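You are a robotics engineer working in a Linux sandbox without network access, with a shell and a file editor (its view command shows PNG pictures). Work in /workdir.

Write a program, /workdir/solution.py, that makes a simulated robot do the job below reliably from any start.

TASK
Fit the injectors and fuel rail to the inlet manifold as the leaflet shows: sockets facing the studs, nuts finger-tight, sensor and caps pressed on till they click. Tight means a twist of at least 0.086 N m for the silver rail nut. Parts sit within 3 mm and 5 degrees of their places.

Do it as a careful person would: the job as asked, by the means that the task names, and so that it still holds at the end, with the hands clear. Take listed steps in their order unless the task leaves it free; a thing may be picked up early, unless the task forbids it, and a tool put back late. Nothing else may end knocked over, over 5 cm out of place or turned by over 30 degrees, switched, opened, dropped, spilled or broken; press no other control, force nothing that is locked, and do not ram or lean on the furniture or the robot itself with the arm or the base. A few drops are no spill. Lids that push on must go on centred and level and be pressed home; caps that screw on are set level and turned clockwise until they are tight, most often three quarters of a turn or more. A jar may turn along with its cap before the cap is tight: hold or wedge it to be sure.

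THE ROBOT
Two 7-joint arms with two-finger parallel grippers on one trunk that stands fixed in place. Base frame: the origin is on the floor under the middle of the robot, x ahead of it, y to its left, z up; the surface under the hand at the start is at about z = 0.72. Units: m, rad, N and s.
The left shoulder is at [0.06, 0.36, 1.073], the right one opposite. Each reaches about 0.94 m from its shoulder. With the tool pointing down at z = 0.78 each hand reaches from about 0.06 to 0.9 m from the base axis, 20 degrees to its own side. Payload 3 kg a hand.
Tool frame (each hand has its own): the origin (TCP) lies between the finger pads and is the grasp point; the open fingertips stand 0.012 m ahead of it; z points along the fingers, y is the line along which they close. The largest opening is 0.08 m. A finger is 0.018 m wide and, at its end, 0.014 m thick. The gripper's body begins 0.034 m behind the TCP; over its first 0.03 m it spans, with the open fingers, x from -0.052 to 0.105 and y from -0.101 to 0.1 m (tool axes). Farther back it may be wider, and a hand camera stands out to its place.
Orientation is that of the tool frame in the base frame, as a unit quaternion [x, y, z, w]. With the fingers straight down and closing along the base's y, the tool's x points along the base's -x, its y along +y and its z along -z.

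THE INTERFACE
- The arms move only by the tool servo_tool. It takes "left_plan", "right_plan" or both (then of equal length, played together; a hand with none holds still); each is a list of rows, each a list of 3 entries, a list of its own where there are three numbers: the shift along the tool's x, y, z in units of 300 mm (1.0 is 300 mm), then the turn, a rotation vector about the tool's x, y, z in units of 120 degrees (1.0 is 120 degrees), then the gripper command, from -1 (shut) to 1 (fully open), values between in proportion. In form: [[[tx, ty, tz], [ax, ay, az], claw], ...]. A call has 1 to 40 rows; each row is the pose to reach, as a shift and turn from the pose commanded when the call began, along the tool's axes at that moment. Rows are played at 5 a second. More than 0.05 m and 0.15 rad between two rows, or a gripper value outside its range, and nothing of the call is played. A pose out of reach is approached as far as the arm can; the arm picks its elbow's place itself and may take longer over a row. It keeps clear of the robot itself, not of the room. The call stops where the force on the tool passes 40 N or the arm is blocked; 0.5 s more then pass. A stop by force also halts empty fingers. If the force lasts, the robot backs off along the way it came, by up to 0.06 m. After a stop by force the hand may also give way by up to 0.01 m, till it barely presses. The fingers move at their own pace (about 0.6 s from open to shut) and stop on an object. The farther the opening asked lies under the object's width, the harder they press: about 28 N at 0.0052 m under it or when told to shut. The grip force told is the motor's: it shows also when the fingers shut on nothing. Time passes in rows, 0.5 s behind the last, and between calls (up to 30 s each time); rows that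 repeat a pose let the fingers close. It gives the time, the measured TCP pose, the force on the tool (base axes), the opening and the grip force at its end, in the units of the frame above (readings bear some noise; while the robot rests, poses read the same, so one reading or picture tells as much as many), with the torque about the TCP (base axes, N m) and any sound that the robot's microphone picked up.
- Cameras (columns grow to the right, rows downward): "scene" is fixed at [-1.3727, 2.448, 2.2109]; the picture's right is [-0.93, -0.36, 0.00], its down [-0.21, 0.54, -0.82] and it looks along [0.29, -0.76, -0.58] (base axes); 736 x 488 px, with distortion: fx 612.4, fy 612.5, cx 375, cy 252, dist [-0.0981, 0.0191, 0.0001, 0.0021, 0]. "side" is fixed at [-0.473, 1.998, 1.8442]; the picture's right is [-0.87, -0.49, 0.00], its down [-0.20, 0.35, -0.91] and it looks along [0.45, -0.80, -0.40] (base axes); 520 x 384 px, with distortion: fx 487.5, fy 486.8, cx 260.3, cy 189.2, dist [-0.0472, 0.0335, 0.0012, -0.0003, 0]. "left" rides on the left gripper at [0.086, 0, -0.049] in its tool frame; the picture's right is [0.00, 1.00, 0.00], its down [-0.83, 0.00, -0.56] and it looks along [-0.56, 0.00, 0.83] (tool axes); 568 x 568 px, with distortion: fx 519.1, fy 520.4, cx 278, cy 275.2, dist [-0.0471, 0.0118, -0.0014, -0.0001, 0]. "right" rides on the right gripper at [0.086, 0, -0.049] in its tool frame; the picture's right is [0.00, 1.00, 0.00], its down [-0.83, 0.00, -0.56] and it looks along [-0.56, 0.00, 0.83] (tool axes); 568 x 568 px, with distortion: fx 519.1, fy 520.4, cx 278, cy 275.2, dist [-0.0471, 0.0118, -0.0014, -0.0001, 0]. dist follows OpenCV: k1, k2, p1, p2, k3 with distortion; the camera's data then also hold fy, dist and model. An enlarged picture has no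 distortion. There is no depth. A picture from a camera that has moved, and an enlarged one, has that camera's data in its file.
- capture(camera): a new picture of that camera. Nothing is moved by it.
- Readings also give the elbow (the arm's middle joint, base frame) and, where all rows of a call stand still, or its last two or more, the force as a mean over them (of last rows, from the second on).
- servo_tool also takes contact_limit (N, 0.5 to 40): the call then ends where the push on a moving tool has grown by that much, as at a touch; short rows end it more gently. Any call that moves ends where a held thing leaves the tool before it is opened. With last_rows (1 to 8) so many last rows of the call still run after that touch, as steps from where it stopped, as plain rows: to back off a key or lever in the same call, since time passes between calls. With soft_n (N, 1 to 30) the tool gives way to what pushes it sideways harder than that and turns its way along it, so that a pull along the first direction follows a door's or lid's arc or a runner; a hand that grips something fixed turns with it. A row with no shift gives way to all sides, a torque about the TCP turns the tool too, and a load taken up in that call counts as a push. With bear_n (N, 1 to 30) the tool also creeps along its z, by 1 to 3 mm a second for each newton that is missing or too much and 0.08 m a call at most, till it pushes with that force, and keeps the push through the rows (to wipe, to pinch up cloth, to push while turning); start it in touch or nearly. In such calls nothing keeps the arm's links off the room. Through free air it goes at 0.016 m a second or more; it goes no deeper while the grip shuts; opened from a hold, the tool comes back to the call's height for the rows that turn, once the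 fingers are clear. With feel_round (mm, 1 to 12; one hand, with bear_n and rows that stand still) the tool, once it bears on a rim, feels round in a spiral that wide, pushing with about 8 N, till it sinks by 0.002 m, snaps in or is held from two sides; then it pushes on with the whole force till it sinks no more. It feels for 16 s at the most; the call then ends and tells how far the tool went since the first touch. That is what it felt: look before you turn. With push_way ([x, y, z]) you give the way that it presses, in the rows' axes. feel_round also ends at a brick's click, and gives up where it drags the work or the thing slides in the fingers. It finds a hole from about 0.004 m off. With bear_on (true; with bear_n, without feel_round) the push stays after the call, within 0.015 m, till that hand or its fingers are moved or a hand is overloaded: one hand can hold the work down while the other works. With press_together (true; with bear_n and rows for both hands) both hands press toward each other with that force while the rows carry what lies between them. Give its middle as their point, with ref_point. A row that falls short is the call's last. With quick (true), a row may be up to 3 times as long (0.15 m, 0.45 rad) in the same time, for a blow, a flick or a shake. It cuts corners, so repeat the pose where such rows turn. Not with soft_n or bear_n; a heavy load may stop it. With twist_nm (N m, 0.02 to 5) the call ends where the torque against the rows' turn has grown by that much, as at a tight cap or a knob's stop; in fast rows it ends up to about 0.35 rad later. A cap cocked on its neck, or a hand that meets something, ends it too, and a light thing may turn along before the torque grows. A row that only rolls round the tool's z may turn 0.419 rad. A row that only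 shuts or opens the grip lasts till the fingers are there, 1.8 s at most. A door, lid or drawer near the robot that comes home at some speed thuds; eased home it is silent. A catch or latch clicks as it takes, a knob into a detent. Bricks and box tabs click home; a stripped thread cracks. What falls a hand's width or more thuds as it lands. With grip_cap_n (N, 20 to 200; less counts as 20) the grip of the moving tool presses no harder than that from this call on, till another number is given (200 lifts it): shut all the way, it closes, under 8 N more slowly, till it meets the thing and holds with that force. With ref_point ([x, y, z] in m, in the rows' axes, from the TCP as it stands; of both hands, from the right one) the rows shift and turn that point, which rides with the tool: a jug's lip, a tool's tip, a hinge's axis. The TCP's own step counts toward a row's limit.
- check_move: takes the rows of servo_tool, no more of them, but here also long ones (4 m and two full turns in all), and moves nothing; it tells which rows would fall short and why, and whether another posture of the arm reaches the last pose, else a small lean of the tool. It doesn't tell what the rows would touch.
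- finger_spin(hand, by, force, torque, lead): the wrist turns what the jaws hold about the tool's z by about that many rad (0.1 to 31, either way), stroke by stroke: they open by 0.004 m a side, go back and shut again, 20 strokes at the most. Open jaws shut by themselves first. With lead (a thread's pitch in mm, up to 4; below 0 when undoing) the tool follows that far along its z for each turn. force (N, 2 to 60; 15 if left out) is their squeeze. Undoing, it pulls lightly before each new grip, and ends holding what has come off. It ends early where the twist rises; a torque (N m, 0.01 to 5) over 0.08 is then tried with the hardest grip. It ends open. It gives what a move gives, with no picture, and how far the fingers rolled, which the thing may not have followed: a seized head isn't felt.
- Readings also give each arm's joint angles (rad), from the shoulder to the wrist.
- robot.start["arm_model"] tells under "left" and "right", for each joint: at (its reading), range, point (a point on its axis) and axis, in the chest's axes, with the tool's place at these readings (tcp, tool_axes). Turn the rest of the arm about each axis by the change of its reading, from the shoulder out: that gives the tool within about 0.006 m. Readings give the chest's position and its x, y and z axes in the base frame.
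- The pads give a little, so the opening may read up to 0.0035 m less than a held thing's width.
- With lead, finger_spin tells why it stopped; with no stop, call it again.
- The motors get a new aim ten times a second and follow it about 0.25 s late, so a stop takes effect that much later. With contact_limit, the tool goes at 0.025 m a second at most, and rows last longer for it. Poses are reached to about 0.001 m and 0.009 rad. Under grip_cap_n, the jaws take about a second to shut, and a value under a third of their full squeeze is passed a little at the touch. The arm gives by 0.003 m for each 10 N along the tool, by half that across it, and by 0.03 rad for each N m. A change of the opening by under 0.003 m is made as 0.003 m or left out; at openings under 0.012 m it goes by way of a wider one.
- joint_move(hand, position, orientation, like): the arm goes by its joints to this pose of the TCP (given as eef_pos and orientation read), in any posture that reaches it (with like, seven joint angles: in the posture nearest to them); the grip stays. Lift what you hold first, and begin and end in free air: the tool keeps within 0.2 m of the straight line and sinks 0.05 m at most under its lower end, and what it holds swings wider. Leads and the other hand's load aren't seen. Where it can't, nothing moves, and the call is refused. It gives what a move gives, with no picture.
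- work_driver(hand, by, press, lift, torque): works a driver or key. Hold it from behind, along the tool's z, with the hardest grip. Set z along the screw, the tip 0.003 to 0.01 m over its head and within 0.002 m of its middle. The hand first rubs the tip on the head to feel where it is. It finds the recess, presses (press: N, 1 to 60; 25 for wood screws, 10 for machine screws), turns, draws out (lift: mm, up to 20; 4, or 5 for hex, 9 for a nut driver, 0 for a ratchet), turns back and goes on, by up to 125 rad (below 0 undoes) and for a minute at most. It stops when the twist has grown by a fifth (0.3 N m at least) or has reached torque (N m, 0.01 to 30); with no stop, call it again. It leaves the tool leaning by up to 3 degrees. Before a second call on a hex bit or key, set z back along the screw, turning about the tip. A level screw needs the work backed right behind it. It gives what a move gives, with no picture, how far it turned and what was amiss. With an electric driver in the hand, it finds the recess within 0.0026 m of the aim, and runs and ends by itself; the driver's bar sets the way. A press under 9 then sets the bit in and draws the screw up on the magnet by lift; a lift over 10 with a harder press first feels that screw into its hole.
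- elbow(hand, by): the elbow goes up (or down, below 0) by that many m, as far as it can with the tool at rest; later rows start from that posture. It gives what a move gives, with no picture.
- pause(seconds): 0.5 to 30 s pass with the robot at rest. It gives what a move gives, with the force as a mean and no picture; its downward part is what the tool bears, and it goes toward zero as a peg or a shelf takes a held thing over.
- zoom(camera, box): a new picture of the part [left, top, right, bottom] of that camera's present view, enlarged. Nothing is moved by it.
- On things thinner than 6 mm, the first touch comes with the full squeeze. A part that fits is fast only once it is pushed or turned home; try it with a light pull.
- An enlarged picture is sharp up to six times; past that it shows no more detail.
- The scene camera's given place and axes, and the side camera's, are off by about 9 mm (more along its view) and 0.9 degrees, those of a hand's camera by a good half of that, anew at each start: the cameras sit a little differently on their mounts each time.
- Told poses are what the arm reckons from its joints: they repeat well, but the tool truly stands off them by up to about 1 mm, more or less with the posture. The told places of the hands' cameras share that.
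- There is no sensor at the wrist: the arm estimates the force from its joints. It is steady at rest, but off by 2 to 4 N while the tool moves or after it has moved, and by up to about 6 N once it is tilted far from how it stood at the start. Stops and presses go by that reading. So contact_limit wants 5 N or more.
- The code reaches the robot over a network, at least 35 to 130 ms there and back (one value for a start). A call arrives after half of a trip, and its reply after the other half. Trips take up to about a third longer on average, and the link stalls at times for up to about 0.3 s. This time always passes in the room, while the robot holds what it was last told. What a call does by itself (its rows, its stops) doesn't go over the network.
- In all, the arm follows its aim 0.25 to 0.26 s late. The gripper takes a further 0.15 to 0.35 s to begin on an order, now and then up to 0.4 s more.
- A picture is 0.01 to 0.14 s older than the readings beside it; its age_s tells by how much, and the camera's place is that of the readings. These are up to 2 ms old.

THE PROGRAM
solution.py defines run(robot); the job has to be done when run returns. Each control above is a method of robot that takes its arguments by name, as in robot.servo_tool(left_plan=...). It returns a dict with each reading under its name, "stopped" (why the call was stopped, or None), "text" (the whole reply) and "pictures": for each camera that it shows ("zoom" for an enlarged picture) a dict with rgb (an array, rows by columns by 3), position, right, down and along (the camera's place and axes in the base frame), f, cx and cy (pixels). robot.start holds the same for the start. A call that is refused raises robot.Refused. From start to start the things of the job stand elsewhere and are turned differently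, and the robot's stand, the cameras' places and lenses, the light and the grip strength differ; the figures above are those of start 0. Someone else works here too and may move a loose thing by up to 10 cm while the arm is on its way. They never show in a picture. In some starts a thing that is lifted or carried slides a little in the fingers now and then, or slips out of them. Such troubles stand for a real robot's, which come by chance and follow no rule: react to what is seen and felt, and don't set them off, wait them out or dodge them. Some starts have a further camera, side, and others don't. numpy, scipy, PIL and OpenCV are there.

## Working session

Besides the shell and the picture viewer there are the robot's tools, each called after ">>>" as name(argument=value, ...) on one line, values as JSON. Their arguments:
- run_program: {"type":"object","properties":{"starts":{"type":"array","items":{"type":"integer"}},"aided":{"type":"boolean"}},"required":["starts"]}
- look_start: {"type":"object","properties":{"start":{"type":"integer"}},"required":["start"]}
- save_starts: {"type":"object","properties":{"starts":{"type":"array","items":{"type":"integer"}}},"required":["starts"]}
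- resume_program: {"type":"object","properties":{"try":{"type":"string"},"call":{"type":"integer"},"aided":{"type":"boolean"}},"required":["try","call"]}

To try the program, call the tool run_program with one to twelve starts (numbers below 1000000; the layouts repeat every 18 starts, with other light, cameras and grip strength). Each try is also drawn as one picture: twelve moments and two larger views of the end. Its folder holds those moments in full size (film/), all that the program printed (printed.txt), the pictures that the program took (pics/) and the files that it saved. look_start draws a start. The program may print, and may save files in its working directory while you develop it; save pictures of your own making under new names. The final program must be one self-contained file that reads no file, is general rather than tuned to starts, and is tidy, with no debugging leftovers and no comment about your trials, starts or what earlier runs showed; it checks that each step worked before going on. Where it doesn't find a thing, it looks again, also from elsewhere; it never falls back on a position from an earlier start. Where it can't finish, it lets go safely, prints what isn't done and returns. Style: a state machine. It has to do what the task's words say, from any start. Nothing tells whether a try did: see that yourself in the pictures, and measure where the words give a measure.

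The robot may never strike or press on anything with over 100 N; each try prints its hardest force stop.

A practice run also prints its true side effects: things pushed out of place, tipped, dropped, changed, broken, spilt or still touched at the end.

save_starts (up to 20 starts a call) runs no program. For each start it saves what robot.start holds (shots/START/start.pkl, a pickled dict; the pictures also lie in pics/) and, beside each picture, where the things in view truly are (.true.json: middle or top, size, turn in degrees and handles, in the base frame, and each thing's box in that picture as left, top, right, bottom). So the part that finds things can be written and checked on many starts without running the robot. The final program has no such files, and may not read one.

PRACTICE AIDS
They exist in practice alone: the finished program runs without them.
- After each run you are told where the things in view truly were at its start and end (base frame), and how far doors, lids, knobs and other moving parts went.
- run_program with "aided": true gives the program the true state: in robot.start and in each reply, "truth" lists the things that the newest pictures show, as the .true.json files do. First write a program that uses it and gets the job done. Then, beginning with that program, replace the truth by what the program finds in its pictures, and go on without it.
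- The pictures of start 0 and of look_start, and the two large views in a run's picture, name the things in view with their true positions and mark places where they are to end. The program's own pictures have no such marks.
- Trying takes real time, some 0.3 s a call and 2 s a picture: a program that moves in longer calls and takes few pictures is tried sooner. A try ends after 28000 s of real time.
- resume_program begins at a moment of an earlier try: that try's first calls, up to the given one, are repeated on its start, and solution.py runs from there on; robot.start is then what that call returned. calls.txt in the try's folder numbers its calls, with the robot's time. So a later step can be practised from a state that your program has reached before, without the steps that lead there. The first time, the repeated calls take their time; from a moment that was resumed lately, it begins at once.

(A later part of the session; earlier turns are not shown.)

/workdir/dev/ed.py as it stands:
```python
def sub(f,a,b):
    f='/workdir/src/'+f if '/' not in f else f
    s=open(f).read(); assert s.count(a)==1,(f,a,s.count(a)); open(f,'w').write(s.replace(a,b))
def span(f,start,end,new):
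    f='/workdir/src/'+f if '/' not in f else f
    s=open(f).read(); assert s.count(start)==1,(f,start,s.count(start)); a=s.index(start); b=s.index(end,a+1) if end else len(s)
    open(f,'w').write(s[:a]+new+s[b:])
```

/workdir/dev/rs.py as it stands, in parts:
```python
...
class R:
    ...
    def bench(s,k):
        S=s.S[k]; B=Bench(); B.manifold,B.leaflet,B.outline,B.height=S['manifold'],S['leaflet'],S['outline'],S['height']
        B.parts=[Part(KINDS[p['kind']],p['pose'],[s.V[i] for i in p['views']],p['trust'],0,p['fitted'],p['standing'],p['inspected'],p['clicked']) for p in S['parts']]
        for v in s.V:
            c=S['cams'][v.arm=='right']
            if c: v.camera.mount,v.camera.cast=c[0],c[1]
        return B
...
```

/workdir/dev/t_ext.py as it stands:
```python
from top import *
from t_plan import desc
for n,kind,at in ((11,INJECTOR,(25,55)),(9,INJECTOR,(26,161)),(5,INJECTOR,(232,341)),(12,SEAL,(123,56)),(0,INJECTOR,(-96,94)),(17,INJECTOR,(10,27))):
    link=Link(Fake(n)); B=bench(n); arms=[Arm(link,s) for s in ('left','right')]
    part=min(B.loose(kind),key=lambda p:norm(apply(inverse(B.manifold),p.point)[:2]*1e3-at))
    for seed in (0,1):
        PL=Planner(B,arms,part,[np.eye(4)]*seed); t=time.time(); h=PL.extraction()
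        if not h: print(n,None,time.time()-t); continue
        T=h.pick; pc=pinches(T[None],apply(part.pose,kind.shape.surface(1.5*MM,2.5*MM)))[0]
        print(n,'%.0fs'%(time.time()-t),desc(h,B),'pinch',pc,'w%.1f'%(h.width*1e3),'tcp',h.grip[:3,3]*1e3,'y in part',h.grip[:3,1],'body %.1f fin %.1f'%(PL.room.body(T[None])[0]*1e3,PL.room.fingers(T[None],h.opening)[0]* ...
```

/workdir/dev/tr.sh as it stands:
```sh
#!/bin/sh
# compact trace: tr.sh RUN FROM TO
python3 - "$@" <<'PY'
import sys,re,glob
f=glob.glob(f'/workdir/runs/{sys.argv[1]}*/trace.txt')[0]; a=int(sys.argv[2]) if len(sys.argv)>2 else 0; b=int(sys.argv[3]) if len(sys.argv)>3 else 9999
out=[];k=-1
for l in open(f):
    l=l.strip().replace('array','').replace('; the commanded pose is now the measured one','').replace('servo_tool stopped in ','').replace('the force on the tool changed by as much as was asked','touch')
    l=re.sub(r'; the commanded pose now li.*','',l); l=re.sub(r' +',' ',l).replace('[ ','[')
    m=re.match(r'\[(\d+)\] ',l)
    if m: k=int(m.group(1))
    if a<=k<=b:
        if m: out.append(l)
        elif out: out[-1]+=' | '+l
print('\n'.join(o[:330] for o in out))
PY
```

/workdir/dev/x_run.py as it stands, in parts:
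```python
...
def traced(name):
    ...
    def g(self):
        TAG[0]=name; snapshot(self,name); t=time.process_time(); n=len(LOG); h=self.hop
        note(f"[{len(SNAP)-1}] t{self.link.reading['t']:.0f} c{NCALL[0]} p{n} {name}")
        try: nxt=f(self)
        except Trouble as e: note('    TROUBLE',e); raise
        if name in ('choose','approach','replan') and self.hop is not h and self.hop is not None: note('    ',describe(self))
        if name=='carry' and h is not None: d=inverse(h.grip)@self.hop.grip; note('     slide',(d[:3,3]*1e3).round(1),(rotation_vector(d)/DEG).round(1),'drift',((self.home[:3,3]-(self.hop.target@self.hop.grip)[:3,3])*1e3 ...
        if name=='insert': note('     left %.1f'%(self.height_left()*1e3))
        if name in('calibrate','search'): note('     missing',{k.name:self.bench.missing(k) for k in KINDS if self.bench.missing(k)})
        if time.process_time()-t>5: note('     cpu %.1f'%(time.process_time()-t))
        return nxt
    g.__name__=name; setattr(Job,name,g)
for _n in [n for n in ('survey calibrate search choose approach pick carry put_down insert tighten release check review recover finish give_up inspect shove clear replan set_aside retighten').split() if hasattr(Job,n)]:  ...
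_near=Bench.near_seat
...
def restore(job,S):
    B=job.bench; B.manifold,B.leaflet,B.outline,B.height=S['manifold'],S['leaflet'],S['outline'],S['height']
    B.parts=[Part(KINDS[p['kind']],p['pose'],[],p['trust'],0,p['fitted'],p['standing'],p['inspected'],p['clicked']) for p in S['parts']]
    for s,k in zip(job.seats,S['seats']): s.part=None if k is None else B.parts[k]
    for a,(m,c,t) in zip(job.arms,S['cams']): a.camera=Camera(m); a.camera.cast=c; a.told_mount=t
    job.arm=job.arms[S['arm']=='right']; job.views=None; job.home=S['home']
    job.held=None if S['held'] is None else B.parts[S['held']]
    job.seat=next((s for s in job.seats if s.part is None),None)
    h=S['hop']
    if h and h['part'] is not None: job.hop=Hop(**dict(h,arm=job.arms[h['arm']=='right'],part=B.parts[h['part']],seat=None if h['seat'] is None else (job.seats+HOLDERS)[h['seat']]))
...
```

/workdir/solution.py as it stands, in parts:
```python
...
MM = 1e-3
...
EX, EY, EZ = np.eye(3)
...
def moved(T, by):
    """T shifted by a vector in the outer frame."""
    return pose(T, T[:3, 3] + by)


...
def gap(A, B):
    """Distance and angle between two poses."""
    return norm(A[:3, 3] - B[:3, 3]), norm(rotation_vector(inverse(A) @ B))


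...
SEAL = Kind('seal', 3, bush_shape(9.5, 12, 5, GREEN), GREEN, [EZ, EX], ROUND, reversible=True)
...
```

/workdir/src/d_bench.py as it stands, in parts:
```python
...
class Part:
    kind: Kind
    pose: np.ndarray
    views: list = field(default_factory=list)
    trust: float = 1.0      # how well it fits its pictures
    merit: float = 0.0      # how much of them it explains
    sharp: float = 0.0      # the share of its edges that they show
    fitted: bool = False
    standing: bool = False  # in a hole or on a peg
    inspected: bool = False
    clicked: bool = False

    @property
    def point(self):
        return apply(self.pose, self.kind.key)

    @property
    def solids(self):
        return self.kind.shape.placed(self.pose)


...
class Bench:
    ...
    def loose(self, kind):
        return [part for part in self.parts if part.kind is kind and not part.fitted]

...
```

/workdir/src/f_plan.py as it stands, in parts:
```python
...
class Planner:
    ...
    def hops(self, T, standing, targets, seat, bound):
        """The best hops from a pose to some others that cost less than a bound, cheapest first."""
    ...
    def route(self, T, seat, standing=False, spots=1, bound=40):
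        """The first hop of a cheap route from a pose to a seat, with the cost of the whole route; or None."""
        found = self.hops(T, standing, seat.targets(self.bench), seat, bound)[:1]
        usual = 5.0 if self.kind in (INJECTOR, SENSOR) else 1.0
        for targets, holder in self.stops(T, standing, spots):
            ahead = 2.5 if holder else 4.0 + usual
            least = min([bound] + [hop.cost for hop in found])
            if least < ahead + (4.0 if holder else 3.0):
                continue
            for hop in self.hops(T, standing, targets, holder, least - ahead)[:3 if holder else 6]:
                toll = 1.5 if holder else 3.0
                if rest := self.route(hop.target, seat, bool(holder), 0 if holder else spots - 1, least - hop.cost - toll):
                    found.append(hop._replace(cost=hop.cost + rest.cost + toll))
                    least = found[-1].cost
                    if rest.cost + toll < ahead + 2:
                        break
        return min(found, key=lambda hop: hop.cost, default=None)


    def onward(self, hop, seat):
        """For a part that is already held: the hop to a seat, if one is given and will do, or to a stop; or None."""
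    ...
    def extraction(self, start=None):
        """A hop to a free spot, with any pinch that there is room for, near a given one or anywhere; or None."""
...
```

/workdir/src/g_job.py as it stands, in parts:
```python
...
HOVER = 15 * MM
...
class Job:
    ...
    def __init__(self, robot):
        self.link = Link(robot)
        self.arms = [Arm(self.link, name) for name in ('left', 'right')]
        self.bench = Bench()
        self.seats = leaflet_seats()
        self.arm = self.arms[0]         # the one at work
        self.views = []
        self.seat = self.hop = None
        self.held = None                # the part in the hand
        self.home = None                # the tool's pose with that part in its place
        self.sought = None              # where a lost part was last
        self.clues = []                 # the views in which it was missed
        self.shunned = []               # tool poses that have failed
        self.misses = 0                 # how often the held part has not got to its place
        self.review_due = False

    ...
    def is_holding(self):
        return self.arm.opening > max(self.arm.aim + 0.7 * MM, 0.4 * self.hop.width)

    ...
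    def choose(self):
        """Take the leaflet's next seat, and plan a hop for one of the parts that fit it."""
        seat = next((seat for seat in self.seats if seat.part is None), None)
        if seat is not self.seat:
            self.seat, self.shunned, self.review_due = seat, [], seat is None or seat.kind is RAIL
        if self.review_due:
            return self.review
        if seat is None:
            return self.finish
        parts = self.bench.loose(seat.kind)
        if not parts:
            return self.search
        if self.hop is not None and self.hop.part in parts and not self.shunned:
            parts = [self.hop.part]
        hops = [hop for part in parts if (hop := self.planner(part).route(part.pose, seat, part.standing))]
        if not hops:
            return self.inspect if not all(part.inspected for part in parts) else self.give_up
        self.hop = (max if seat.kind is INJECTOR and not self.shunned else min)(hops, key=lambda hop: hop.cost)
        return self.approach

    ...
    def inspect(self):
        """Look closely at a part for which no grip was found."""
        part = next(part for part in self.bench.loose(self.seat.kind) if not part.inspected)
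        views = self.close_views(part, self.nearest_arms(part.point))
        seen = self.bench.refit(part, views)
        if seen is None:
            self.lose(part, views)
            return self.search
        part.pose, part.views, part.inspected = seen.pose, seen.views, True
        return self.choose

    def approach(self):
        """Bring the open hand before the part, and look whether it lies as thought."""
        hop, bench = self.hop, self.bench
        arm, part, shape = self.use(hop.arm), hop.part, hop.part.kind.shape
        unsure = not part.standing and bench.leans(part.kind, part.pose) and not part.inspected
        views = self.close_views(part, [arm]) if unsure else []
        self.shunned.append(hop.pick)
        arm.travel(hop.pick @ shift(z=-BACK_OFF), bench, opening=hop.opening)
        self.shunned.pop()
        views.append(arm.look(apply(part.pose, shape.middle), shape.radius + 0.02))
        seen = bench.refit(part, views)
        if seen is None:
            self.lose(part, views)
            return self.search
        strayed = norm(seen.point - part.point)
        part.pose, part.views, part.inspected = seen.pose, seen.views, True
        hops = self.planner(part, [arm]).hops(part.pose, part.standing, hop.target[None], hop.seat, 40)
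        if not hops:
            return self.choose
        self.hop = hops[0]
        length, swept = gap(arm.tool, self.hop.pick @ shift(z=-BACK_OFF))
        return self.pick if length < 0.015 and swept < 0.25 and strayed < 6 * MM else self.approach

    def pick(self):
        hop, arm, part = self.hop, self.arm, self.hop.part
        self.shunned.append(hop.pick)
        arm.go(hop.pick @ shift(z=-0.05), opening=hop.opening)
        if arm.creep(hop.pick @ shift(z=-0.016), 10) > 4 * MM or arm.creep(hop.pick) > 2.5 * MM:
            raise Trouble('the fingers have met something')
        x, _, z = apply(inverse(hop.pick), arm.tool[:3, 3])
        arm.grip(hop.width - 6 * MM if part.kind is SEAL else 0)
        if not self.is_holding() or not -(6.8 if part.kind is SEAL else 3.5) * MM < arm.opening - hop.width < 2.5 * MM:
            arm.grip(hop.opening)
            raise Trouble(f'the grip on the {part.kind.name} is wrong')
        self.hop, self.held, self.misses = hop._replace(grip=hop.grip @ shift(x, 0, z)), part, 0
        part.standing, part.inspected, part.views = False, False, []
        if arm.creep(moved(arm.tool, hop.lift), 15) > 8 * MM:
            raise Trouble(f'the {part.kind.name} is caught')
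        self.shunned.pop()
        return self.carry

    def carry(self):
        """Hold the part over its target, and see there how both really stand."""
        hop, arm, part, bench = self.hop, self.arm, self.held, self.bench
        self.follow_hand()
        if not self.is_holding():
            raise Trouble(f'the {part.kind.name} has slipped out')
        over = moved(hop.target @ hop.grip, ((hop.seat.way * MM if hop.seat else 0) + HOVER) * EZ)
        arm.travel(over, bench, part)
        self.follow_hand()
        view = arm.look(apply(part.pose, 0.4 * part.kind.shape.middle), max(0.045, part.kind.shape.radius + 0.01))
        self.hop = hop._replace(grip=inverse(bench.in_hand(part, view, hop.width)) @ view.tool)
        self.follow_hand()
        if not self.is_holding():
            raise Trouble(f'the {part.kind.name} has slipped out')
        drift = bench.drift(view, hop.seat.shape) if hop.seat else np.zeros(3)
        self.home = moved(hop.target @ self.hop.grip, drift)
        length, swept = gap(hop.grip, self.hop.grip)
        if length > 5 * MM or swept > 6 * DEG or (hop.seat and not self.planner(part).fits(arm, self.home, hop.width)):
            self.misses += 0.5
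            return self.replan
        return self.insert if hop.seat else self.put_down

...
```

View /tmp/m.png

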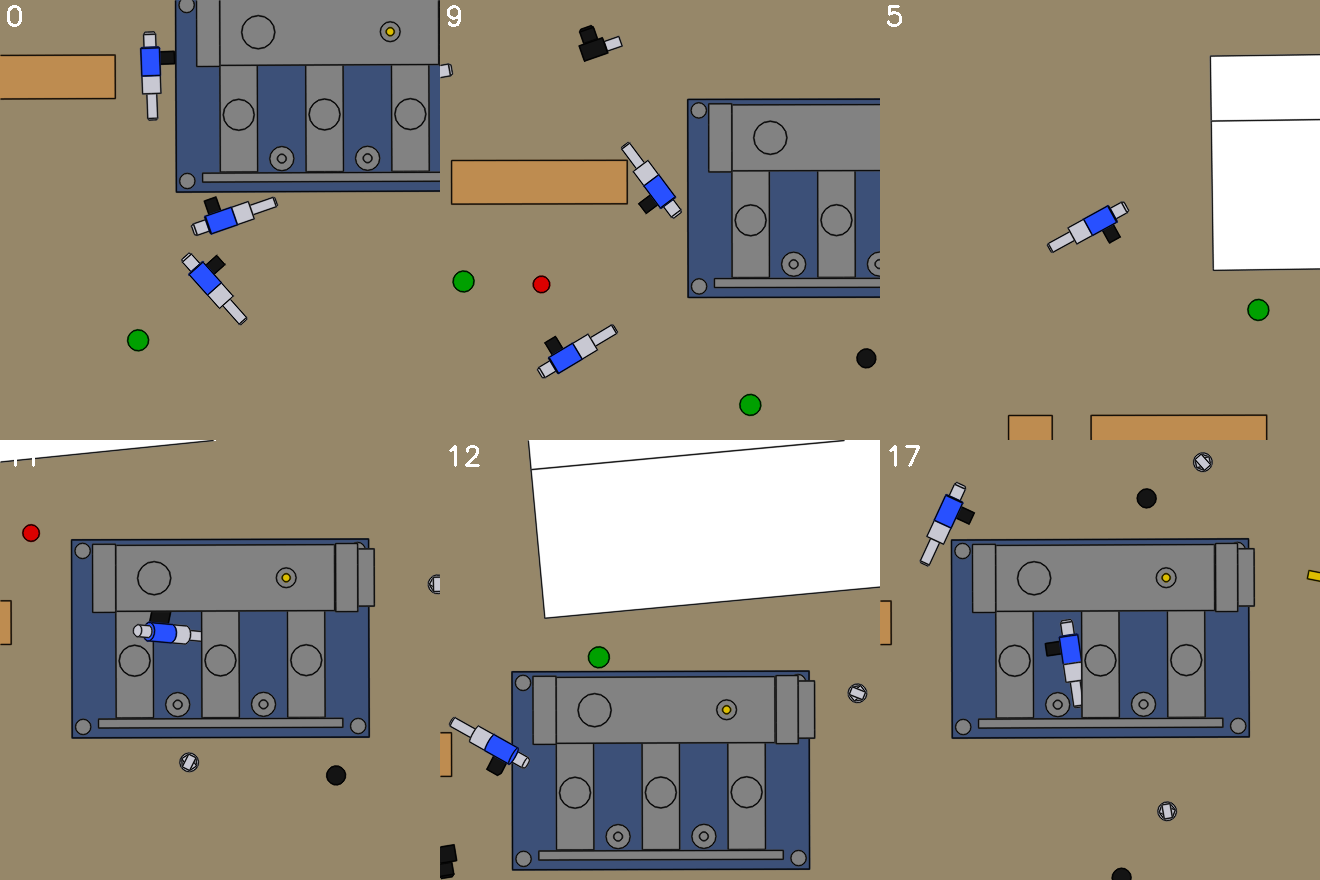

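```bash
cd /workdir && cat dev/ed.py dev/fake.py && cd dev && sed -i 's/for seed in (0,1):/for seed in (0,):/' t_ext.py && python3 t_ext.py 2>&1 | cut -c1-260
```

```text
def sub(f,a,b):
    f='/workdir/src/'+f if '/' not in f else f
    s=open(f).read(); assert s.count(a)==1,(f,a,s.count(a)); open(f,'w').write(s.replace(a,b))
def span(f,start,end,new):
    f='/workdir/src/'+f if '/' not in f else f
    s=open(f).read(); assert s.count(start)==1,(f,start,s.count(start)); a=s.index(start); b=s.index(end,a+1) if end else len(s)
    open(f,'w').write(s[:a]+new+s[b:])
from lib import *
class Fake:
    class Refused(Exception): pass
    def __init__(s,n): s.start=pickle.load(open(f'/workdir/shots/{n}/start.pkl','rb'))
def bench(n):
    B=Bench(); parts,B.manifold,B.leaflet,B.outline=pickle.load(open(f'/tmp/bench{n}.pk','rb')); B.height=B.manifold[2,3]
    B.parts=[Part(KINDS[k],T) for k,T in parts]; return B
if __name__=='__main__':
    link=Link(Fake(0)); B=bench(0)
    for n in ('left','right'):
        arm=Arm(link,n); arm.camera=Camera(NOM)
        for s,h in ((35,-65),(5,-10),(45,0),(35,65)):
            t=time.time(); T=arm.viewpoint(apply(B.manifold,(0.01,0,0.06)),(0.3,0.38,0.46),s*DEG,h*DEG,B); t1=time.time()
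            q,c=arm.chain.solve(T[None]); room=Room(B); t2=time.time()
            p=next(arm.ways(T,q[0],B)); t3=time.time(); ok=arm.has_room(p,room,None,.08); t4=time.time(); qq=arm.chain.follow(arm.joints,p)
            print(n,T[:3,3],(T@NOM)[:3,2],q[0],c,len(p),ok,None if qq is None else (qq[-1],arm.chain.strain(qq[-1:])),np.diff([t,t1,t2,t3,t4,time.time()]))
11 14s l spot[ 0.56 -0.1 ] c2.3 th61 pick13 tip63 m14 yaw-52 pinch [1.04] w34.9 tcp [-5.85  9.07 68.45] y in part [-0.27  0.41 -0.87] body 10.5 fin 4.3 lift [0. 0. 1.] rest [-0.14  0.79  0.6 ]
9 12s r spot[0.43 0.08] c0.5 th94 pick8 tip46 m14 yaw2 pinch [0.24] w48.1 tcp [-2.93 11.13 45.33] y in part [-0.63  0.03  0.78] body 19.1 fin 5.8 lift [0. 0. 1.] rest [0.07 1.   0.  ]
5 7s l spot[ 0.44 -0.08] c0.7 th105 pick23 tip45 m14 yaw42 pinch [0.34] w48.2 tcp [-6.66 10.91 42.08] y in part [ 0.69 -0.03 -0.73] body 19.2 fin 3.2 lift [0. 0. 1.] rest [0.07 1.   0.  ]
12 13s l spot[ 0.52 -0.08] c1.1 th1 pick1 tip7 m14 yaw6 pinch [0.26] w19.0 tcp [ 2.17 -1.71 18.57] y in part [ 0.62  0.78 -0.  ] body 6.6 fin 6.4 lift [0. 0. 1.] rest [0. 0. 1.]
0 12s l spot[ 0.4  -0.17] c1.2 th92 pick2 tip52 m14 yaw-25 pinch [0.49] w57.2 tcp [ 4.13  8.04 52.09] y in part [-0.36  0.05  0.93] body 10.5 fin 3.7 lift [0. 0. 1.] rest [0.07 1.   0.  ]
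17 None 11.527931928634644
```

```bash
cd /workdir && PYTHONPATH=dev python3 - <<'E'
from ed import *
sub('d_bench.py',"    clicked: bool = False\n","    clicked: bool = False\n    hopeless: bool = False  # no grip reaches it\n")
sub('g_job.py',"        self.seat = self.hop = None\n","        self.seat = self.hop = None\n        self.hemmed = None              # a part that no neat grip takes to its seat\n")
sub('g_job.py',"return self.arm.opening > max(self.arm.aim + 0.7 * MM, 0.4 * self.hop.width)","return self.arm.opening > max(self.arm.aim + 0.7 * MM, 3.5 * MM)")
span('g_job.py',"        hops = [hop for part in parts if (hop := self.planner(part)","        self.hop = (max if",
'''        routes = {part: self.planner(part).route(part.pose, seat, part.standing) for part in parts if not part.hopeless}
        self.hemmed = next((part for part, hop in routes.items() if hop is None), None)
        if self.hemmed is not None:
            return self.extract if self.hemmed.inspected else self.inspect
        if not routes:
            return self.give_up
''')
sub('g_job.py',"else min)(hops, key","else min)(routes.values(), key")
sub('g_job.py',"if self.hop is not None and self.hop.part in parts and not self.shunned:","if self.hop is not None and self.hop.part in parts and not self.shunned and not self.hop.part.hopeless:")
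sub('g_job.py',"        part = next(part for part in self.bench.loose(self.seat.kind) if not part.inspected)\n","        part = self.hemmed\n")
sub('g_job.py',"    def approach(self):\n",'''    def extract(self):
        """Plan a longer route for that part, or else any pinch that takes it to a free spot."""
        part, planner = self.hemmed, self.planner(self.hemmed)
        hop = planner.route(part.pose, self.seat, part.standing, spots=2) or planner.extraction()
        if hop is None:
            print(f'No grip reaches one {part.kind.name}')
            part.hopeless = True
            return self.choose
        self.hop = hop
        return self.approach

    def approach(self):
''')
span('g_job.py',"        hops = self.planner(part, [arm]).hops(part.pose","        length, swept = gap(arm.tool, self.hop.pick",
'''        planner = self.planner(part, [arm])
        hop = (planner.extraction(part.pose @ hop.grip) if hop.rough
               else next(iter(planner.hops(part.pose, part.standing, hop.target[None], hop.seat, 40)), None))
        if hop is None:
            return self.choose
        self.hop = hop
''')
sub('g_job.py',"        if not self.is_holding() or not -(6.8 if part.kind is SEAL else 3.5) * MM < arm.opening - hop.width < 2.5 * MM:",
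"        as_planned = -(6.8 if part.kind is SEAL else 3.5) * MM < arm.opening - hop.width < 2.5 * MM\n        if not self.is_holding() or not (as_planned or hop.rough):")
sub('g_job.py',"over = moved(hop.target @ hop.grip, ((hop.seat.way * MM if hop.seat else 0) + HOVER) * EZ)","over = moved(hop.target @ hop.grip, ((hop.seat.way * MM if hop.seat else 0.06 * hop.rough) + HOVER) * EZ)")
sub('f_plan.py',"        return min(found, key=lambda hop: hop.cost, default=None)\n\n\n    def onward","        return min(found, key=lambda hop: hop.cost, default=None)\n\n    def onward")
sub('dev/x_run.py' if False else '/workdir/dev/x_run.py',"inspect shove clear","inspect extract shove clear")
sub('/workdir/dev/x_run.py',"('choose','approach','replan')","('choose','approach','replan','extract')")
sub('/workdir/dev/x_run.py',"[],p['trust'],0,p['fitted'],p['standing'],p['inspected'],p['clicked'])","[],p['trust'],0,0,p['fitted'],p['standing'],p['inspected'],p['clicked'])")
sub('/workdir/dev/rs.py',"p['trust'],0,p['fitted']","p['trust'],0,0,p['fitted']")
E
./build.sh dev/x_run.py && python3 -c "
import ast,sys; ast.parse(open('solution.py').read())"
```

```text
(no output)
```

>>> run_program(starts=[0,2,5,6,9,11,12,15], aided=true)

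```text
start 0: the program ran to its end; ended at 896 s after 463 calls; force stops 0; side effects: fr injector1 on the floor; picture: runs/018_start0/film.png
truly, at the start (base frame, m): fuel injector middle [0.542, 0.215, 0.728], turned -161.0 degrees; fuel injector middle [0.663, 0.281, 0.728], turned 92.0 degrees; fuel injector middle [0.474, 0.226, 0.728], turned 131.0 degrees; rail spacer middle [0.522, -0.167, 0.735], turned 5.0 degrees; fuel rail middle [0.627, -0.32, 0.74], turned -6.0 degrees; silver rail nut middle [0.601, -0.237, 0.725], turned -116.0 degrees; silver rail nut middle [0.809, -0.075, 0.725], turned 62.0 degrees; air sensor middle [0.768, 0.495, 0.731], turned 157.0 degrees; yellow vacuum cap middle [0.651, -0.14, 0.728], turned -18.0 degrees; red valve cap middle [0.782, 0.242, 0.728], turned -90.0 degrees
truly, at the end (base frame, m): fuel injector middle [0.621, 0.052, 0.804], turned -90.0 degrees; fuel injector middle [0.407, -0.029, 0.008], turned -54.0 degrees; fuel injector middle [0.621, 0.13, 0.804], turned -90.0 degrees; fuel rail middle [0.627, -0.32, 0.74], turned -6.0 degrees; silver rail nut middle [0.601, -0.237, 0.725], turned -116.0 degrees; air sensor middle [0.768, 0.495, 0.731], turned 157.0 degrees; red valve cap middle [0.782, 0.242, 0.728], turned -90.0 degrees
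Trouble in carry: stopped in row 9 (left hand): the held thing left the tool; the commanded pose is now the measured one
Trouble in carry: stopped in row 19 (left hand): the held thing left the tool; the commanded pose is now the measured one
Trouble in carry: stopped in row 6 (left hand): the held thing left the tool; the commanded pose is now the measured one
No injector is to be seen
No injector is to be seen
No injector is to be seen
No injector is to be seen
Not done: 1 x injector, 2 x spacer, 1 x fuel rail, 2 x rail nut, 1 x red cap, 1 x yellow cap, 1 x air sensor

start 2: the program ran to its end; ended at 937 s after 373 calls; force stops 1, the hardest at 40 N; side effects: none; picture: runs/018_start2/film.png
truly, at the start (base frame, m): fuel injector middle [0.78, 0.467, 0.728], turned 173.0 degrees; injector seal middle [0.86, 0.291, 0.726], turned 86.0 degrees; fuel injector middle [0.553, 0.274, 0.728], turned -58.0 degrees; injector seal middle [0.822, 0.401, 0.726], turned 149.0 degrees; fuel injector middle [0.545, 0.17, 0.728], turned -33.0 degrees; rail spacer middle [0.562, 0.067, 0.735], turned 128.0 degrees; rail spacer middle [0.568, -0.011, 0.735], turned -4.0 degrees; fuel rail middle [0.779, -0.155, 0.74], turned -106.0 degrees; silver rail nut middle [0.751, -0.434, 0.725], turned -61.0 degrees; air sensor middle [0.614, 0.426, 0.731], turned 134.0 degrees; yellow vacuum cap middle [0.668, -0.284, 0.728], turned -54.0 degrees; red valve cap middle [0.657, 0.399, 0.728], turned 62.0 degrees
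truly, at the end (base frame, m): fuel injector middle [0.671, 0.081, 0.804], turned -90.0 degrees; injector seal middle [0.678, 0.158, 0.782], turned -10.0 degrees; fuel injector middle [0.672, 0.002, 0.804], turned -90.0 degrees; injector seal middle [0.678, 0.08, 0.782], turned 163.0 degrees; fuel injector middle [0.671, 0.159, 0.804], turned -90.0 degrees; rail spacer middle [0.638, 0.12, 0.843], turned 115.0 degrees; rail spacer middle [0.637, 0.041, 0.843], turned 0.0 degrees; fuel rail middle [0.658, 0.091, 0.854], turned -90.0 degrees; air sensor middle [0.746, 0.14, 0.802], turned -90.0 degrees; red valve cap middle [0.679, -0.008, 0.871], turned 62.0 degrees
The job is done.

start 5: the program ran to its end; ended at 980 s after 373 calls; force stops 0; side effects: none; picture: runs/018_start5/film.png
truly, at the start (base frame, m): injector seal middle [0.828, 0.177, 0.726], turned 98.0 degrees; fuel injector middle [0.513, 0.403, 0.728], turned -137.0 degrees; injector seal middle [0.514, 0.284, 0.726], turned -176.0 degrees; fuel injector middle [0.898, 0.329, 0.728], turned 29.0 degrees; injector seal middle [0.593, 0.152, 0.726], turned 168.0 degrees; fuel injector middle [0.52, 0.064, 0.728], turned 13.0 degrees; rail spacer middle [0.763, -0.186, 0.735], turned -48.0 degrees; rail spacer middle [0.755, -0.247, 0.735], turned 109.0 degrees; fuel rail middle [0.692, -0.303, 0.74], turned -89.0 degrees; silver rail nut middle [0.828, -0.356, 0.725], turned -174.0 degrees; silver rail nut middle [0.598, -0.203, 0.725], turned -32.0 degrees; air sensor middle [0.627, 0.35, 0.731], turned 63.0 degrees; yellow vacuum cap middle [0.497, -0.267, 0.728], turned -165.0 degrees; red valve cap middle [0.655, 0.187, 0.728], turned -107.0 degrees
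truly, at the end (base frame, m): injector seal middle [0.678, 0.058, 0.782], turned 114.0 degrees; fuel injector middle [0.672, 0.058, 0.804], turned -90.0 degrees; fuel injector middle [0.671, -0.097, 0.804], turned -90.0 degrees; injector seal middle [0.678, -0.097, 0.782], turned 179.0 degrees; fuel injector middle [0.672, -0.02, 0.804], turned -90.0 degrees; rail spacer middle [0.638, 0.02, 0.843], turned -55.0 degrees; rail spacer middle [0.638, -0.058, 0.843], turned 115.0 degrees; fuel rail middle [0.658, -0.008, 0.854], turned -90.0 degrees; silver rail nut middle [0.638, -0.059, 0.868], turned 165.0 degrees; silver rail nut middle [0.638, 0.019, 0.868], turned -47.0 degrees; air sensor middle [0.746, 0.04, 0.802], turned -90.0 degrees; yellow vacuum cap middle [0.753, -0.08, 0.801], turned 174.0 degrees; red valve cap middle [0.678, -0.107, 0.871], turned -109.0 degrees
The job is done.

start 6: the program ran to its end; ended at 1019 s after 390 calls; force stops 0; side effects: none; picture: runs/018_start6/film.png
truly, at the start (base frame, m): injector seal middle [0.612, 0.368, 0.726], turned -71.0 degrees; fuel injector middle [0.673, 0.473, 0.748], turned 165.0 degrees; injector seal middle [0.576, 0.291, 0.726], turned 41.0 degrees; fuel injector middle [0.406, 0.455, 0.728], turned -56.0 degrees; injector seal middle [0.572, 0.247, 0.726], turned -16.0 degrees; fuel injector middle [0.601, 0.607, 0.728], turned -74.0 degrees; rail spacer middle [0.444, 0.072, 0.735], turned -63.0 degrees; rail spacer middle [0.415, -0.226, 0.735], turned 146.0 degrees; fuel rail middle [0.646, -0.202, 0.74], turned -88.0 degrees; silver rail nut middle [0.426, -0.041, 0.725], turned 75.0 degrees; silver rail nut middle [0.562, -0.31, 0.725], turned 125.0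 degrees; air sensor middle [0.586, 0.504, 0.731], turned -173.0 degrees; yellow vacuum cap middle [0.731, -0.111, 0.728], turned 169.0 degrees; red valve cap middle [0.391, 0.244, 0.728], turned 37.0 degrees
truly, at the end (base frame, m): injector seal middle [0.628, 0.002, 0.782], turned -100.0 degrees; fuel injector middle [0.621, 0.003, 0.804], turned -90.0 degrees; injector seal middle [0.628, 0.08, 0.782], turned 92.0 degrees; fuel injector middle [0.621, 0.158, 0.804], turned -90.0 degrees; injector seal middle [0.628, 0.158, 0.782], turned 59.0 degrees; fuel injector middle [0.621, 0.08, 0.804], turned -90.0 degrees; rail spacer middle [0.588, 0.041, 0.843], turned -54.0 degrees; rail spacer middle [0.588, 0.119, 0.843], turned 149.0 degrees; fuel rail middle [0.609, 0.092, 0.854], turned -90.0 degrees; silver rail nut middle [0.588, 0.041, 0.868], turned 75.0 degrees; silver rail nut middle [0.588, 0.119, 0.868], turned 120.0 degrees; air sensor middle [0.696, 0.14, 0.802], turned -90.0 degrees; yellow vacuum cap middle [0.703, 0.02, 0.801], turned 171.0 degrees; red valve cap middle [0.628, -0.007, 0.871], turned 31.0 degrees
Trouble in approach: there is no free way
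Trouble in approach: there is no free way
Trouble in approach: there is no free way
Trouble in approach: there is no free way
Trouble in carry: stopped in row 7 (right hand): the held thing left the tool; the commanded pose is now the measured one
The job is done.

start 9: the program ran to its end; ended at 1102 s after 433 calls; force stops 0; side effects: none; picture: runs/018_start9/film.png
truly, at the start (base frame, m): injector seal middle [0.573, 0.269, 0.726], turned 64.0 degrees; fuel injector middle [0.753, 0.318, 0.728], turned 7.0 degrees; injector seal middle [0.461, 0.008, 0.726], turned -94.0 degrees; fuel injector middle [0.66, 0.103, 0.728], turned -53.0 degrees; fuel injector middle [0.515, 0.169, 0.728], turned -149.0 degrees; rail spacer middle [0.502, -0.097, 0.735], turned -167.0 degrees; rail spacer middle [0.687, -0.246, 0.735], turned 142.0 degrees; fuel rail middle [0.678, -0.553, 0.74], turned -11.0 degrees; silver rail nut middle [0.395, -0.306, 0.725], turned -70.0 degrees; silver rail nut middle [0.597, -0.408, 0.725], turned -89.0 degrees; air sensor middle [0.792, 0.146, 0.731], turned -19.0 degrees; yellow vacuum cap middle [0.543, -0.279, 0.728], turned 106.0 degrees; red valve cap middle [0.57, 0.198, 0.728], turned 113.0 degrees
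truly, at the end (base frame, m): injector seal middle [0.628, -0.069, 0.782], turned 75.0 degrees; fuel injector middle [0.621, -0.07, 0.804], turned -89.0 degrees; injector seal middle [0.628, -0.148, 0.782], turned -94.0 degrees; fuel injector middle [0.621, -0.148, 0.804], turned -89.0 degrees; fuel injector middle [0.621, 0.008, 0.804], turned -89.0 degrees; rail spacer middle [0.587, -0.109, 0.843], turned -171.0 degrees; rail spacer middle [0.589, -0.031, 0.843], turned 143.0 degrees; fuel rail middle [0.609, -0.058, 0.854], turned -90.0 degrees; silver rail nut middle [0.588, -0.031, 0.868], turned -89.0 degrees; silver rail nut middle [0.588, -0.109, 0.868], turned -60.0 degrees; air sensor middle [0.696, -0.01, 0.802], turned -89.0 degrees; yellow vacuum cap middle [0.703, -0.13, 0.801], turned 61.0 degrees; red valve cap middle [0.629, -0.157, 0.871], turned 108.0 degrees
The seal is not home yet
The job is done.

start 11: the program ran to its end; ended at 1076 s after 414 calls; force stops 0; side effects: none; picture: runs/018_start11/film.png
truly, at the start (base frame, m): injector seal middle [0.538, 0.447, 0.726], turned -53.0 degrees; fuel injector middle [0.607, 0.172, 0.756], turned 32.0 degrees; injector seal middle [0.429, 0.603, 0.726], turned 34.0 degrees; fuel injector middle [0.71, 0.437, 0.728], turned -112.0 degrees; injector seal middle [0.526, 0.562, 0.726], turned -87.0 degrees; fuel injector middle [0.462, 0.318, 0.728], turned -111.0 degrees; rail spacer middle [0.473, 0.026, 0.735], turned -147.0 degrees; rail spacer middle [0.638, -0.201, 0.735], turned 86.0 degrees; fuel rail middle [0.485, -0.306, 0.74], turned -20.0 degrees; silver rail nut middle [0.485, 0.159, 0.725], turned -25.0 degrees; silver rail nut middle [0.647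, -0.067, 0.725], turned 0.0 degrees; air sensor middle [0.495, 0.39, 0.731], turned -71.0 degrees; yellow vacuum cap middle [0.683, -0.173, 0.728], turned -12.0 degrees; red valve cap middle [0.694, 0.302, 0.728], turned -32.0 degrees
truly, at the end (base frame, m): injector seal middle [0.578, 0.13, 0.782], turned -37.0 degrees; fuel injector middle [0.571, 0.208, 0.804], turned -90.0 degrees; fuel injector middle [0.572, 0.052, 0.804], turned -90.0 degrees; injector seal middle [0.578, 0.052, 0.782], turned -174.0 degrees; fuel injector middle [0.571, 0.13, 0.804], turned -90.0 degrees; fuel rail middle [0.559, 0.141, 0.854], turned -90.0 degrees; silver rail nut middle [0.538, 0.169, 0.868], turned -90.0 degrees; silver rail nut middle [0.538, 0.091, 0.868], turned -14.0 degrees; air sensor middle [0.646, 0.19, 0.802], turned -90.0 degrees; yellow vacuum cap middle [0.653, 0.07, 0.801], turned -19.0 degrees; red valve cap middle [0.579, 0.042, 0.871], turned -35.0 degrees
The job is done.

start 12: the program ran to its end; ended at 580 s after 283 calls; force stops 0; side effects: none; picture: runs/018_start12/film.png
truly, at the start (base frame, m): injector seal middle [0.716, 0.496, 0.726], turned 94.0 degrees; fuel injector middle [0.668, 0.288, 0.729], turned -60.0 degrees; injector seal middle [0.751, 0.186, 0.726], turned 48.0 degrees; fuel injector middle [0.806, 0.55, 0.728], turned 175.0 degrees; injector seal middle [0.492, 0.532, 0.726], turned 145.0 degrees; fuel injector middle [0.5, 0.202, 0.728], turned -22.0 degrees; rail spacer middle [0.501, -0.231, 0.735], turned 44.0 degrees; rail spacer middle [0.459, 0.094, 0.735], turned 63.0 degrees; fuel rail middle [0.73, -0.27, 0.74], turned 91.0 degrees; silver rail nut middle [0.718, -0.049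, 0.725], turned -172.0 degrees; silver rail nut middle [0.645, -0.193, 0.725], turned 109.0 degrees; air sensor middle [0.564, 0.333, 0.731], turned 151.0 degrees; yellow vacuum cap middle [0.435, 0.035, 0.728], turned 146.0 degrees; red valve cap middle [0.563, 0.388, 0.728], turned 178.0 degrees; leaflet middle [0.898, 0.035, 0.853], turned -85.0 degrees
truly, at the end (base frame, m): injector seal middle [0.627, 0.052, 0.782], turned 89.0 degrees; fuel injector middle [0.668, 0.288, 0.729], turned -60.0 degrees; injector seal middle [0.751, 0.186, 0.726], turned 48.0 degrees; fuel injector middle [0.806, 0.55, 0.728], turned 175.0 degrees; injector seal middle [0.628, 0.13, 0.782], turned 165.0 degrees; fuel injector middle [0.5, 0.202, 0.728], turned -22.0 degrees; rail spacer middle [0.501, -0.231, 0.735], turned 44.0 degrees; rail spacer middle [0.459, 0.094, 0.735], turned 63.0 degrees; fuel rail middle [0.73, -0.27, 0.74], turned 91.0 degrees; silver rail nut middle [0.718, -0.049, 0.725], turned -172.0 degrees; silver rail nut middle [0.645, -0.193, 0.725], turned 109.0 degrees; air sensor middle [0.564, 0.333, 0.731], turned 151.0 degrees; yellow vacuum cap middle [0.435, 0.035, 0.728], turned 146.0 degrees; red valve cap middle [0.563, 0.388, 0.728], turned 178.0 degrees
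No seal is to be seen
No seal is to be seen
No seal is to be seen
No seal is to be seen
Not done: 1 x seal, 3 x injector, 2 x spacer, 1 x fuel rail, 2 x rail nut, 1 x red cap, 1 x yellow cap, 1 x air sensor

start 15: the program ran to its end; ended at 994 s after 394 calls; force stops 0; side effects: none; picture: runs/018_start15/film.png
truly, at the start (base frame, m): injector seal middle [0.702, 0.323, 0.726], turned 0.0 degrees; fuel injector middle [0.551, 0.327, 0.728], turned -66.0 degrees; injector seal middle [0.473, -0.096, 0.726], turned -70.0 degrees; fuel injector middle [0.818, 0.282, 0.728], turned -65.0 degrees; injector seal middle [0.607, 0.008, 0.726], turned -32.0 degrees; fuel injector middle [0.791, -0.089, 0.728], turned -85.0 degrees; rail spacer middle [0.516, -0.235, 0.735], turned -117.0 degrees; rail spacer middle [0.497, -0.414, 0.735], turned 129.0 degrees; fuel rail middle [0.699, -0.521, 0.74], turned -179.0 degrees; silver rail nut middle [0.583, -0.373, 0.725], turned -111.0 degrees; silver rail nut middle [0.694, -0.387, 0.725], turned 68.0 degrees; air sensor middle [0.755, 0.165, 0.731], turned -10.0 degrees; yellow vacuum cap middle [0.64, -0.395, 0.728], turned -173.0 degrees; red valve cap middle [0.578, 0.049, 0.728], turned 167.0 degrees
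truly, at the end (base frame, m): injector seal middle [0.629, -0.17, 0.782], turned 0.0 degrees; injector seal middle [0.628, -0.248, 0.782], turned -85.0 degrees; fuel injector middle [0.621, -0.17, 0.804], turned -89.0 degrees; injector seal middle [0.628, -0.092, 0.782], turned -86.0 degrees; fuel injector middle [0.621, -0.248, 0.804], turned -90.0 degrees; rail spacer middle [0.588, -0.13, 0.843], turned -137.0 degrees; rail spacer middle [0.587, -0.209, 0.843], turned 121.0 degrees; fuel rail middle [0.608, -0.159, 0.854], turned -90.0 degrees; silver rail nut middle [0.588, -0.131, 0.868], turned -121.0 degrees; silver rail nut middle [0.588, -0.209, 0.868], turned 44.0 degrees; air sensor middle [0.696, -0.11, 0.802], turned -90.0 degrees; yellow vacuum cap middle [0.703, -0.23, 0.801], turned 154.0 degrees; red valve cap middle [0.628, -0.258, 0.871], turned -151.0 degrees
The job is done.
```

```bash
cd /workdir && grep -n "TROUBLE" runs/018_start0/trace.txt | cut -c1-100; dev/tr.sh 018_start0 20 75 | cut -c1-300
```

```text
72:    TROUBLE stopped in row 9 (left hand): the held thing left the tool; the commanded pose is now
85:    TROUBLE stopped in row 19 (left hand): the held thing left the tool; the commanded pose is no
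139:    TROUBLE stopped in row 6 (left hand): the held thing left the tool; the commanded pose is no
[20] t155 c77 p24 insert | 79 row 2 (left hand): touch | left 0.2
[21] t158 c80 p24 release
[22] t162 c83 p24 check | near_seat 1 seal (([-0. , -0.5, -0.2]), ([0.1, 0.2, -0. ]))
[23] t162 c84 p25 choose | l injector at [-97 95 9] -> spot[0.43 -0.05] c17.2 th90 pick2 tip77 w11+5 | cpu 8.6
[24] t162 c84 p25 approach | refit (([0.5, 0.2, 0.3]), '0 deg', 'sharp 0.50') | l injector at [-96 95 9] -> spot[0.43 -0.05] c7.7 th90 pick2 tip77 w11+5
[25] t174 c86 p26 pick
[26] t182 c91 p26 carry | in_hand truth-guess [0. -1.7 0.7] truth-fit [0.2 -1.4 0.7] tilt 90 fit 90 yaw 177.0 | slide [-0.4 0.3 0.4] [0.1 0.8 -0.7] drift [0. 0. 0.] open 9.7
[27] t186 c93 p27 put_down | 94 row 4 (left hand): touch
[28] t188 c94 p27 release
[29] t191 c97 p27 choose | l injector at [-198 -131 9] -> holder(35, 215) c5.7 th80 pick11 tip55 w30+14
[30] t191 c97 p27 approach | refit (([0.2, -0.6, 0.1]), '0 deg', 'sharp 0.57') | l injector at [-198 -131 9] -> holder(35, 215) c2.9 th80 pick11 tip55 w30+14
[31] t198 c99 p28 pick
[32] t207 c104 p28 carry | 105 row 9 (left hand): the held thing left the tool ['heard: thud'] | TROUBLE stopped in row 9 (left hand): the held thing left the tool
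[33] t209 c105 p28 recover
[34] t212 c107 p29 search | missing {}
[35] t217 c109 p30 choose | l injector at [47 158 9] -> spot[0.4 0.05] c13.0 th90 pick11 tip56 w12+14 | cpu 5.9
[36] t217 c109 p30 approach | refit (([-0.6, 0.1, 0.2]), '0 deg', 'sharp 0.55') | l injector at [47 158 9] -> spot[0.4 0.05] c4.1 th90 pick11 tip56 w12+14
[37] t227 c111 p31 pick
[38] t235 c116 p31 carry | 117 row 19 (left hand): the held thing left the tool ['heard: thud'] | TROUBLE stopped in row 19 (left hand): the held thing left the tool
[39] t240 c117 p31 recover | 118 servo_tool ['heard: thud']
[40] t243 c119 p32 search | missing {'injector': 1} | cpu 17.2
[41] t335 c164 p53 choose | l injector at [-94 -99 8] -> spot[0.43 -0.05] c12.1 th105 pick16 tip34 w17+5
[42] t335 c164 p53 approach | refit (([0. , 0.6, 1.3]), '1 deg', 'sharp 0.45') | l injector at [-94 -98 10] -> spot[0.43 -0.05] c2.1 th105 pick15 tip29 w17+8
[43] t354 c171 p56 pick
[44] t363 c176 p56 carry | in_hand truth-guess [0.5 -0.4 0.2] truth-fit [0.7 -0.7 1. ] tilt 90 fit 90 yaw -179.0 | slide [0.1 0.2 -1. ] [0.7 -0.3 1. ] drift [0. 0. 0.] open 15.7
[45] t364 c178 p57 put_down | 179 row 4 (left hand): touch
[46] t366 c179 p57 release
[47] t370 c182 p57 choose | l injector at [-198 -131 9] -> holder(35, 215) c5.5 th80 pick11 tip55 w30+14
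[48] t370 c182 p57 approach | refit (([-0. , -0. , 0.1]), '0 deg', 'sharp 0.55') | l injector at [-198 -131 9] -> holder(35, 215) c2.9 th80 pick11 tip55 w30+14
[49] t372 c184 p58 pick
[50] t380 c189 p58 carry | in_hand truth-guess [-0.5 0.2 0.3] truth-fit [-0.4 -0.1 0.5] tilt 0 fit 0 yaw -30.0 | slide [0.3 0.2 0.4] [-0. -0.5 0.1] drift [0.6 -0.8 0.2] open 29.3
[51] t390 c192 p59 insert | 194 row 6 (left hand): touch | left 1.3
[52] t394 c194 p59 release
[53] t397 c197 p59 choose | l injector at [35 215 59] -> SEAT c0.9 th0 pick0 tip47 w17+14
[54] t397 c197 p59 approach | refit (([0.6, 1. , 0. ]), '0 deg', 'sharp 0.60') | l injector at [36 216 59] -> SEAT c0.6 th0 pick0 tip47 w17+14
[55] t402 c199 p60 pick
[56] t411 c204 p60 carry | in_hand truth-guess [-1. -0.7 1. ] truth-fit [-0.2 -0.6 -0.1] tilt 1 fit 1 yaw -90.0 | slide [-1.1 0.1 1.2] [0. 0.7 0.1] drift [-0.3 0.1 0.2] open 16.4
[57] t414 c206 p61 insert | 208 row 6 (left hand): touch | left 0.4
[58] t418 c208 p61 release
[59] t422 c211 p61 check | near_seat 1 injector (([0.1, -0. , 0. ]), ([-0.2, 0.7, 0.2]))
[60] t422 c212 p62 choose | l injector at [-149 109 9] -> spot[0.38 0. ] c10.3 th80 pick10 tip37 w17+14
[61] t422 c212 p62 approach | refit (([0.5, 0.2, 0.6]), '1 deg', 'sharp 0.49') | l injector at [-149 109 9] -> spot[0.38 0. ] c1.8 th70 pick20 tip27 w17+14
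[62] t428 c214 p63 pick
[63] t436 c219 p63 carry | 220 row 6 (left hand): the held thing left the tool | TROUBLE stopped in row 6 (left hand): the held thing left the tool
[64] t438 c220 p63 recover
[65] t440 c222 p64 search | missing {'injector': 1} | cpu 13.9
[66] t524 c267 p85 choose | l injector at [-172 -13 9] -> holder(35, 215) c6.5 th80 pick11 tip55 w30+14
[67] t524 c267 p85 approach | refit (([-0.1, -0. , 0.3]), '0 deg', 'sharp 0.54') | l injector at [-172 -13 9] -> holder(35, 215) c3.7 th80 pick11 tip55 w30+14
[68] t532 c270 p86 pick
[69] t540 c275 p86 carry | in_hand truth-guess [-0. -0.9 0.4] truth-fit [0.1 -1.3 0. ] tilt 0 fit 0 yaw -31.0 | slide [-0.3 0.3 0.4] [0.6 -0.1 -0.5] drift [0.4 -0.3 0.2] open 29.3
[70] t551 c278 p87 insert | 280 row 6 (left hand): touch | left 1.0
[71] t555 c280 p87 release
[72] t558 c283 p87 choose | l injector at [35 215 59] -> SEAT c0.9 th0 pick0 tip53 w17+14
[73] t558 c283 p87 approach | refit (([0.9, 0.2, -0. ]), '0 deg', 'sharp 0.56') | l injector at [36 215 59] -> SEAT c0.6 th0 pick0 tip53 w17+14
[74] t564 c285 p88 pick
[75] t572 c290 p88 carry | in_hand truth-guess [-0.9 -0.8 2.2] truth-fit [-0.2 -0.7 0.9] tilt 0 fit 0 yaw -89.0 | slide [-0.7 0.1 1.3] [0.2 0.2 0.3] drift [-0.1 -0.2 0.3] open 16.0
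```

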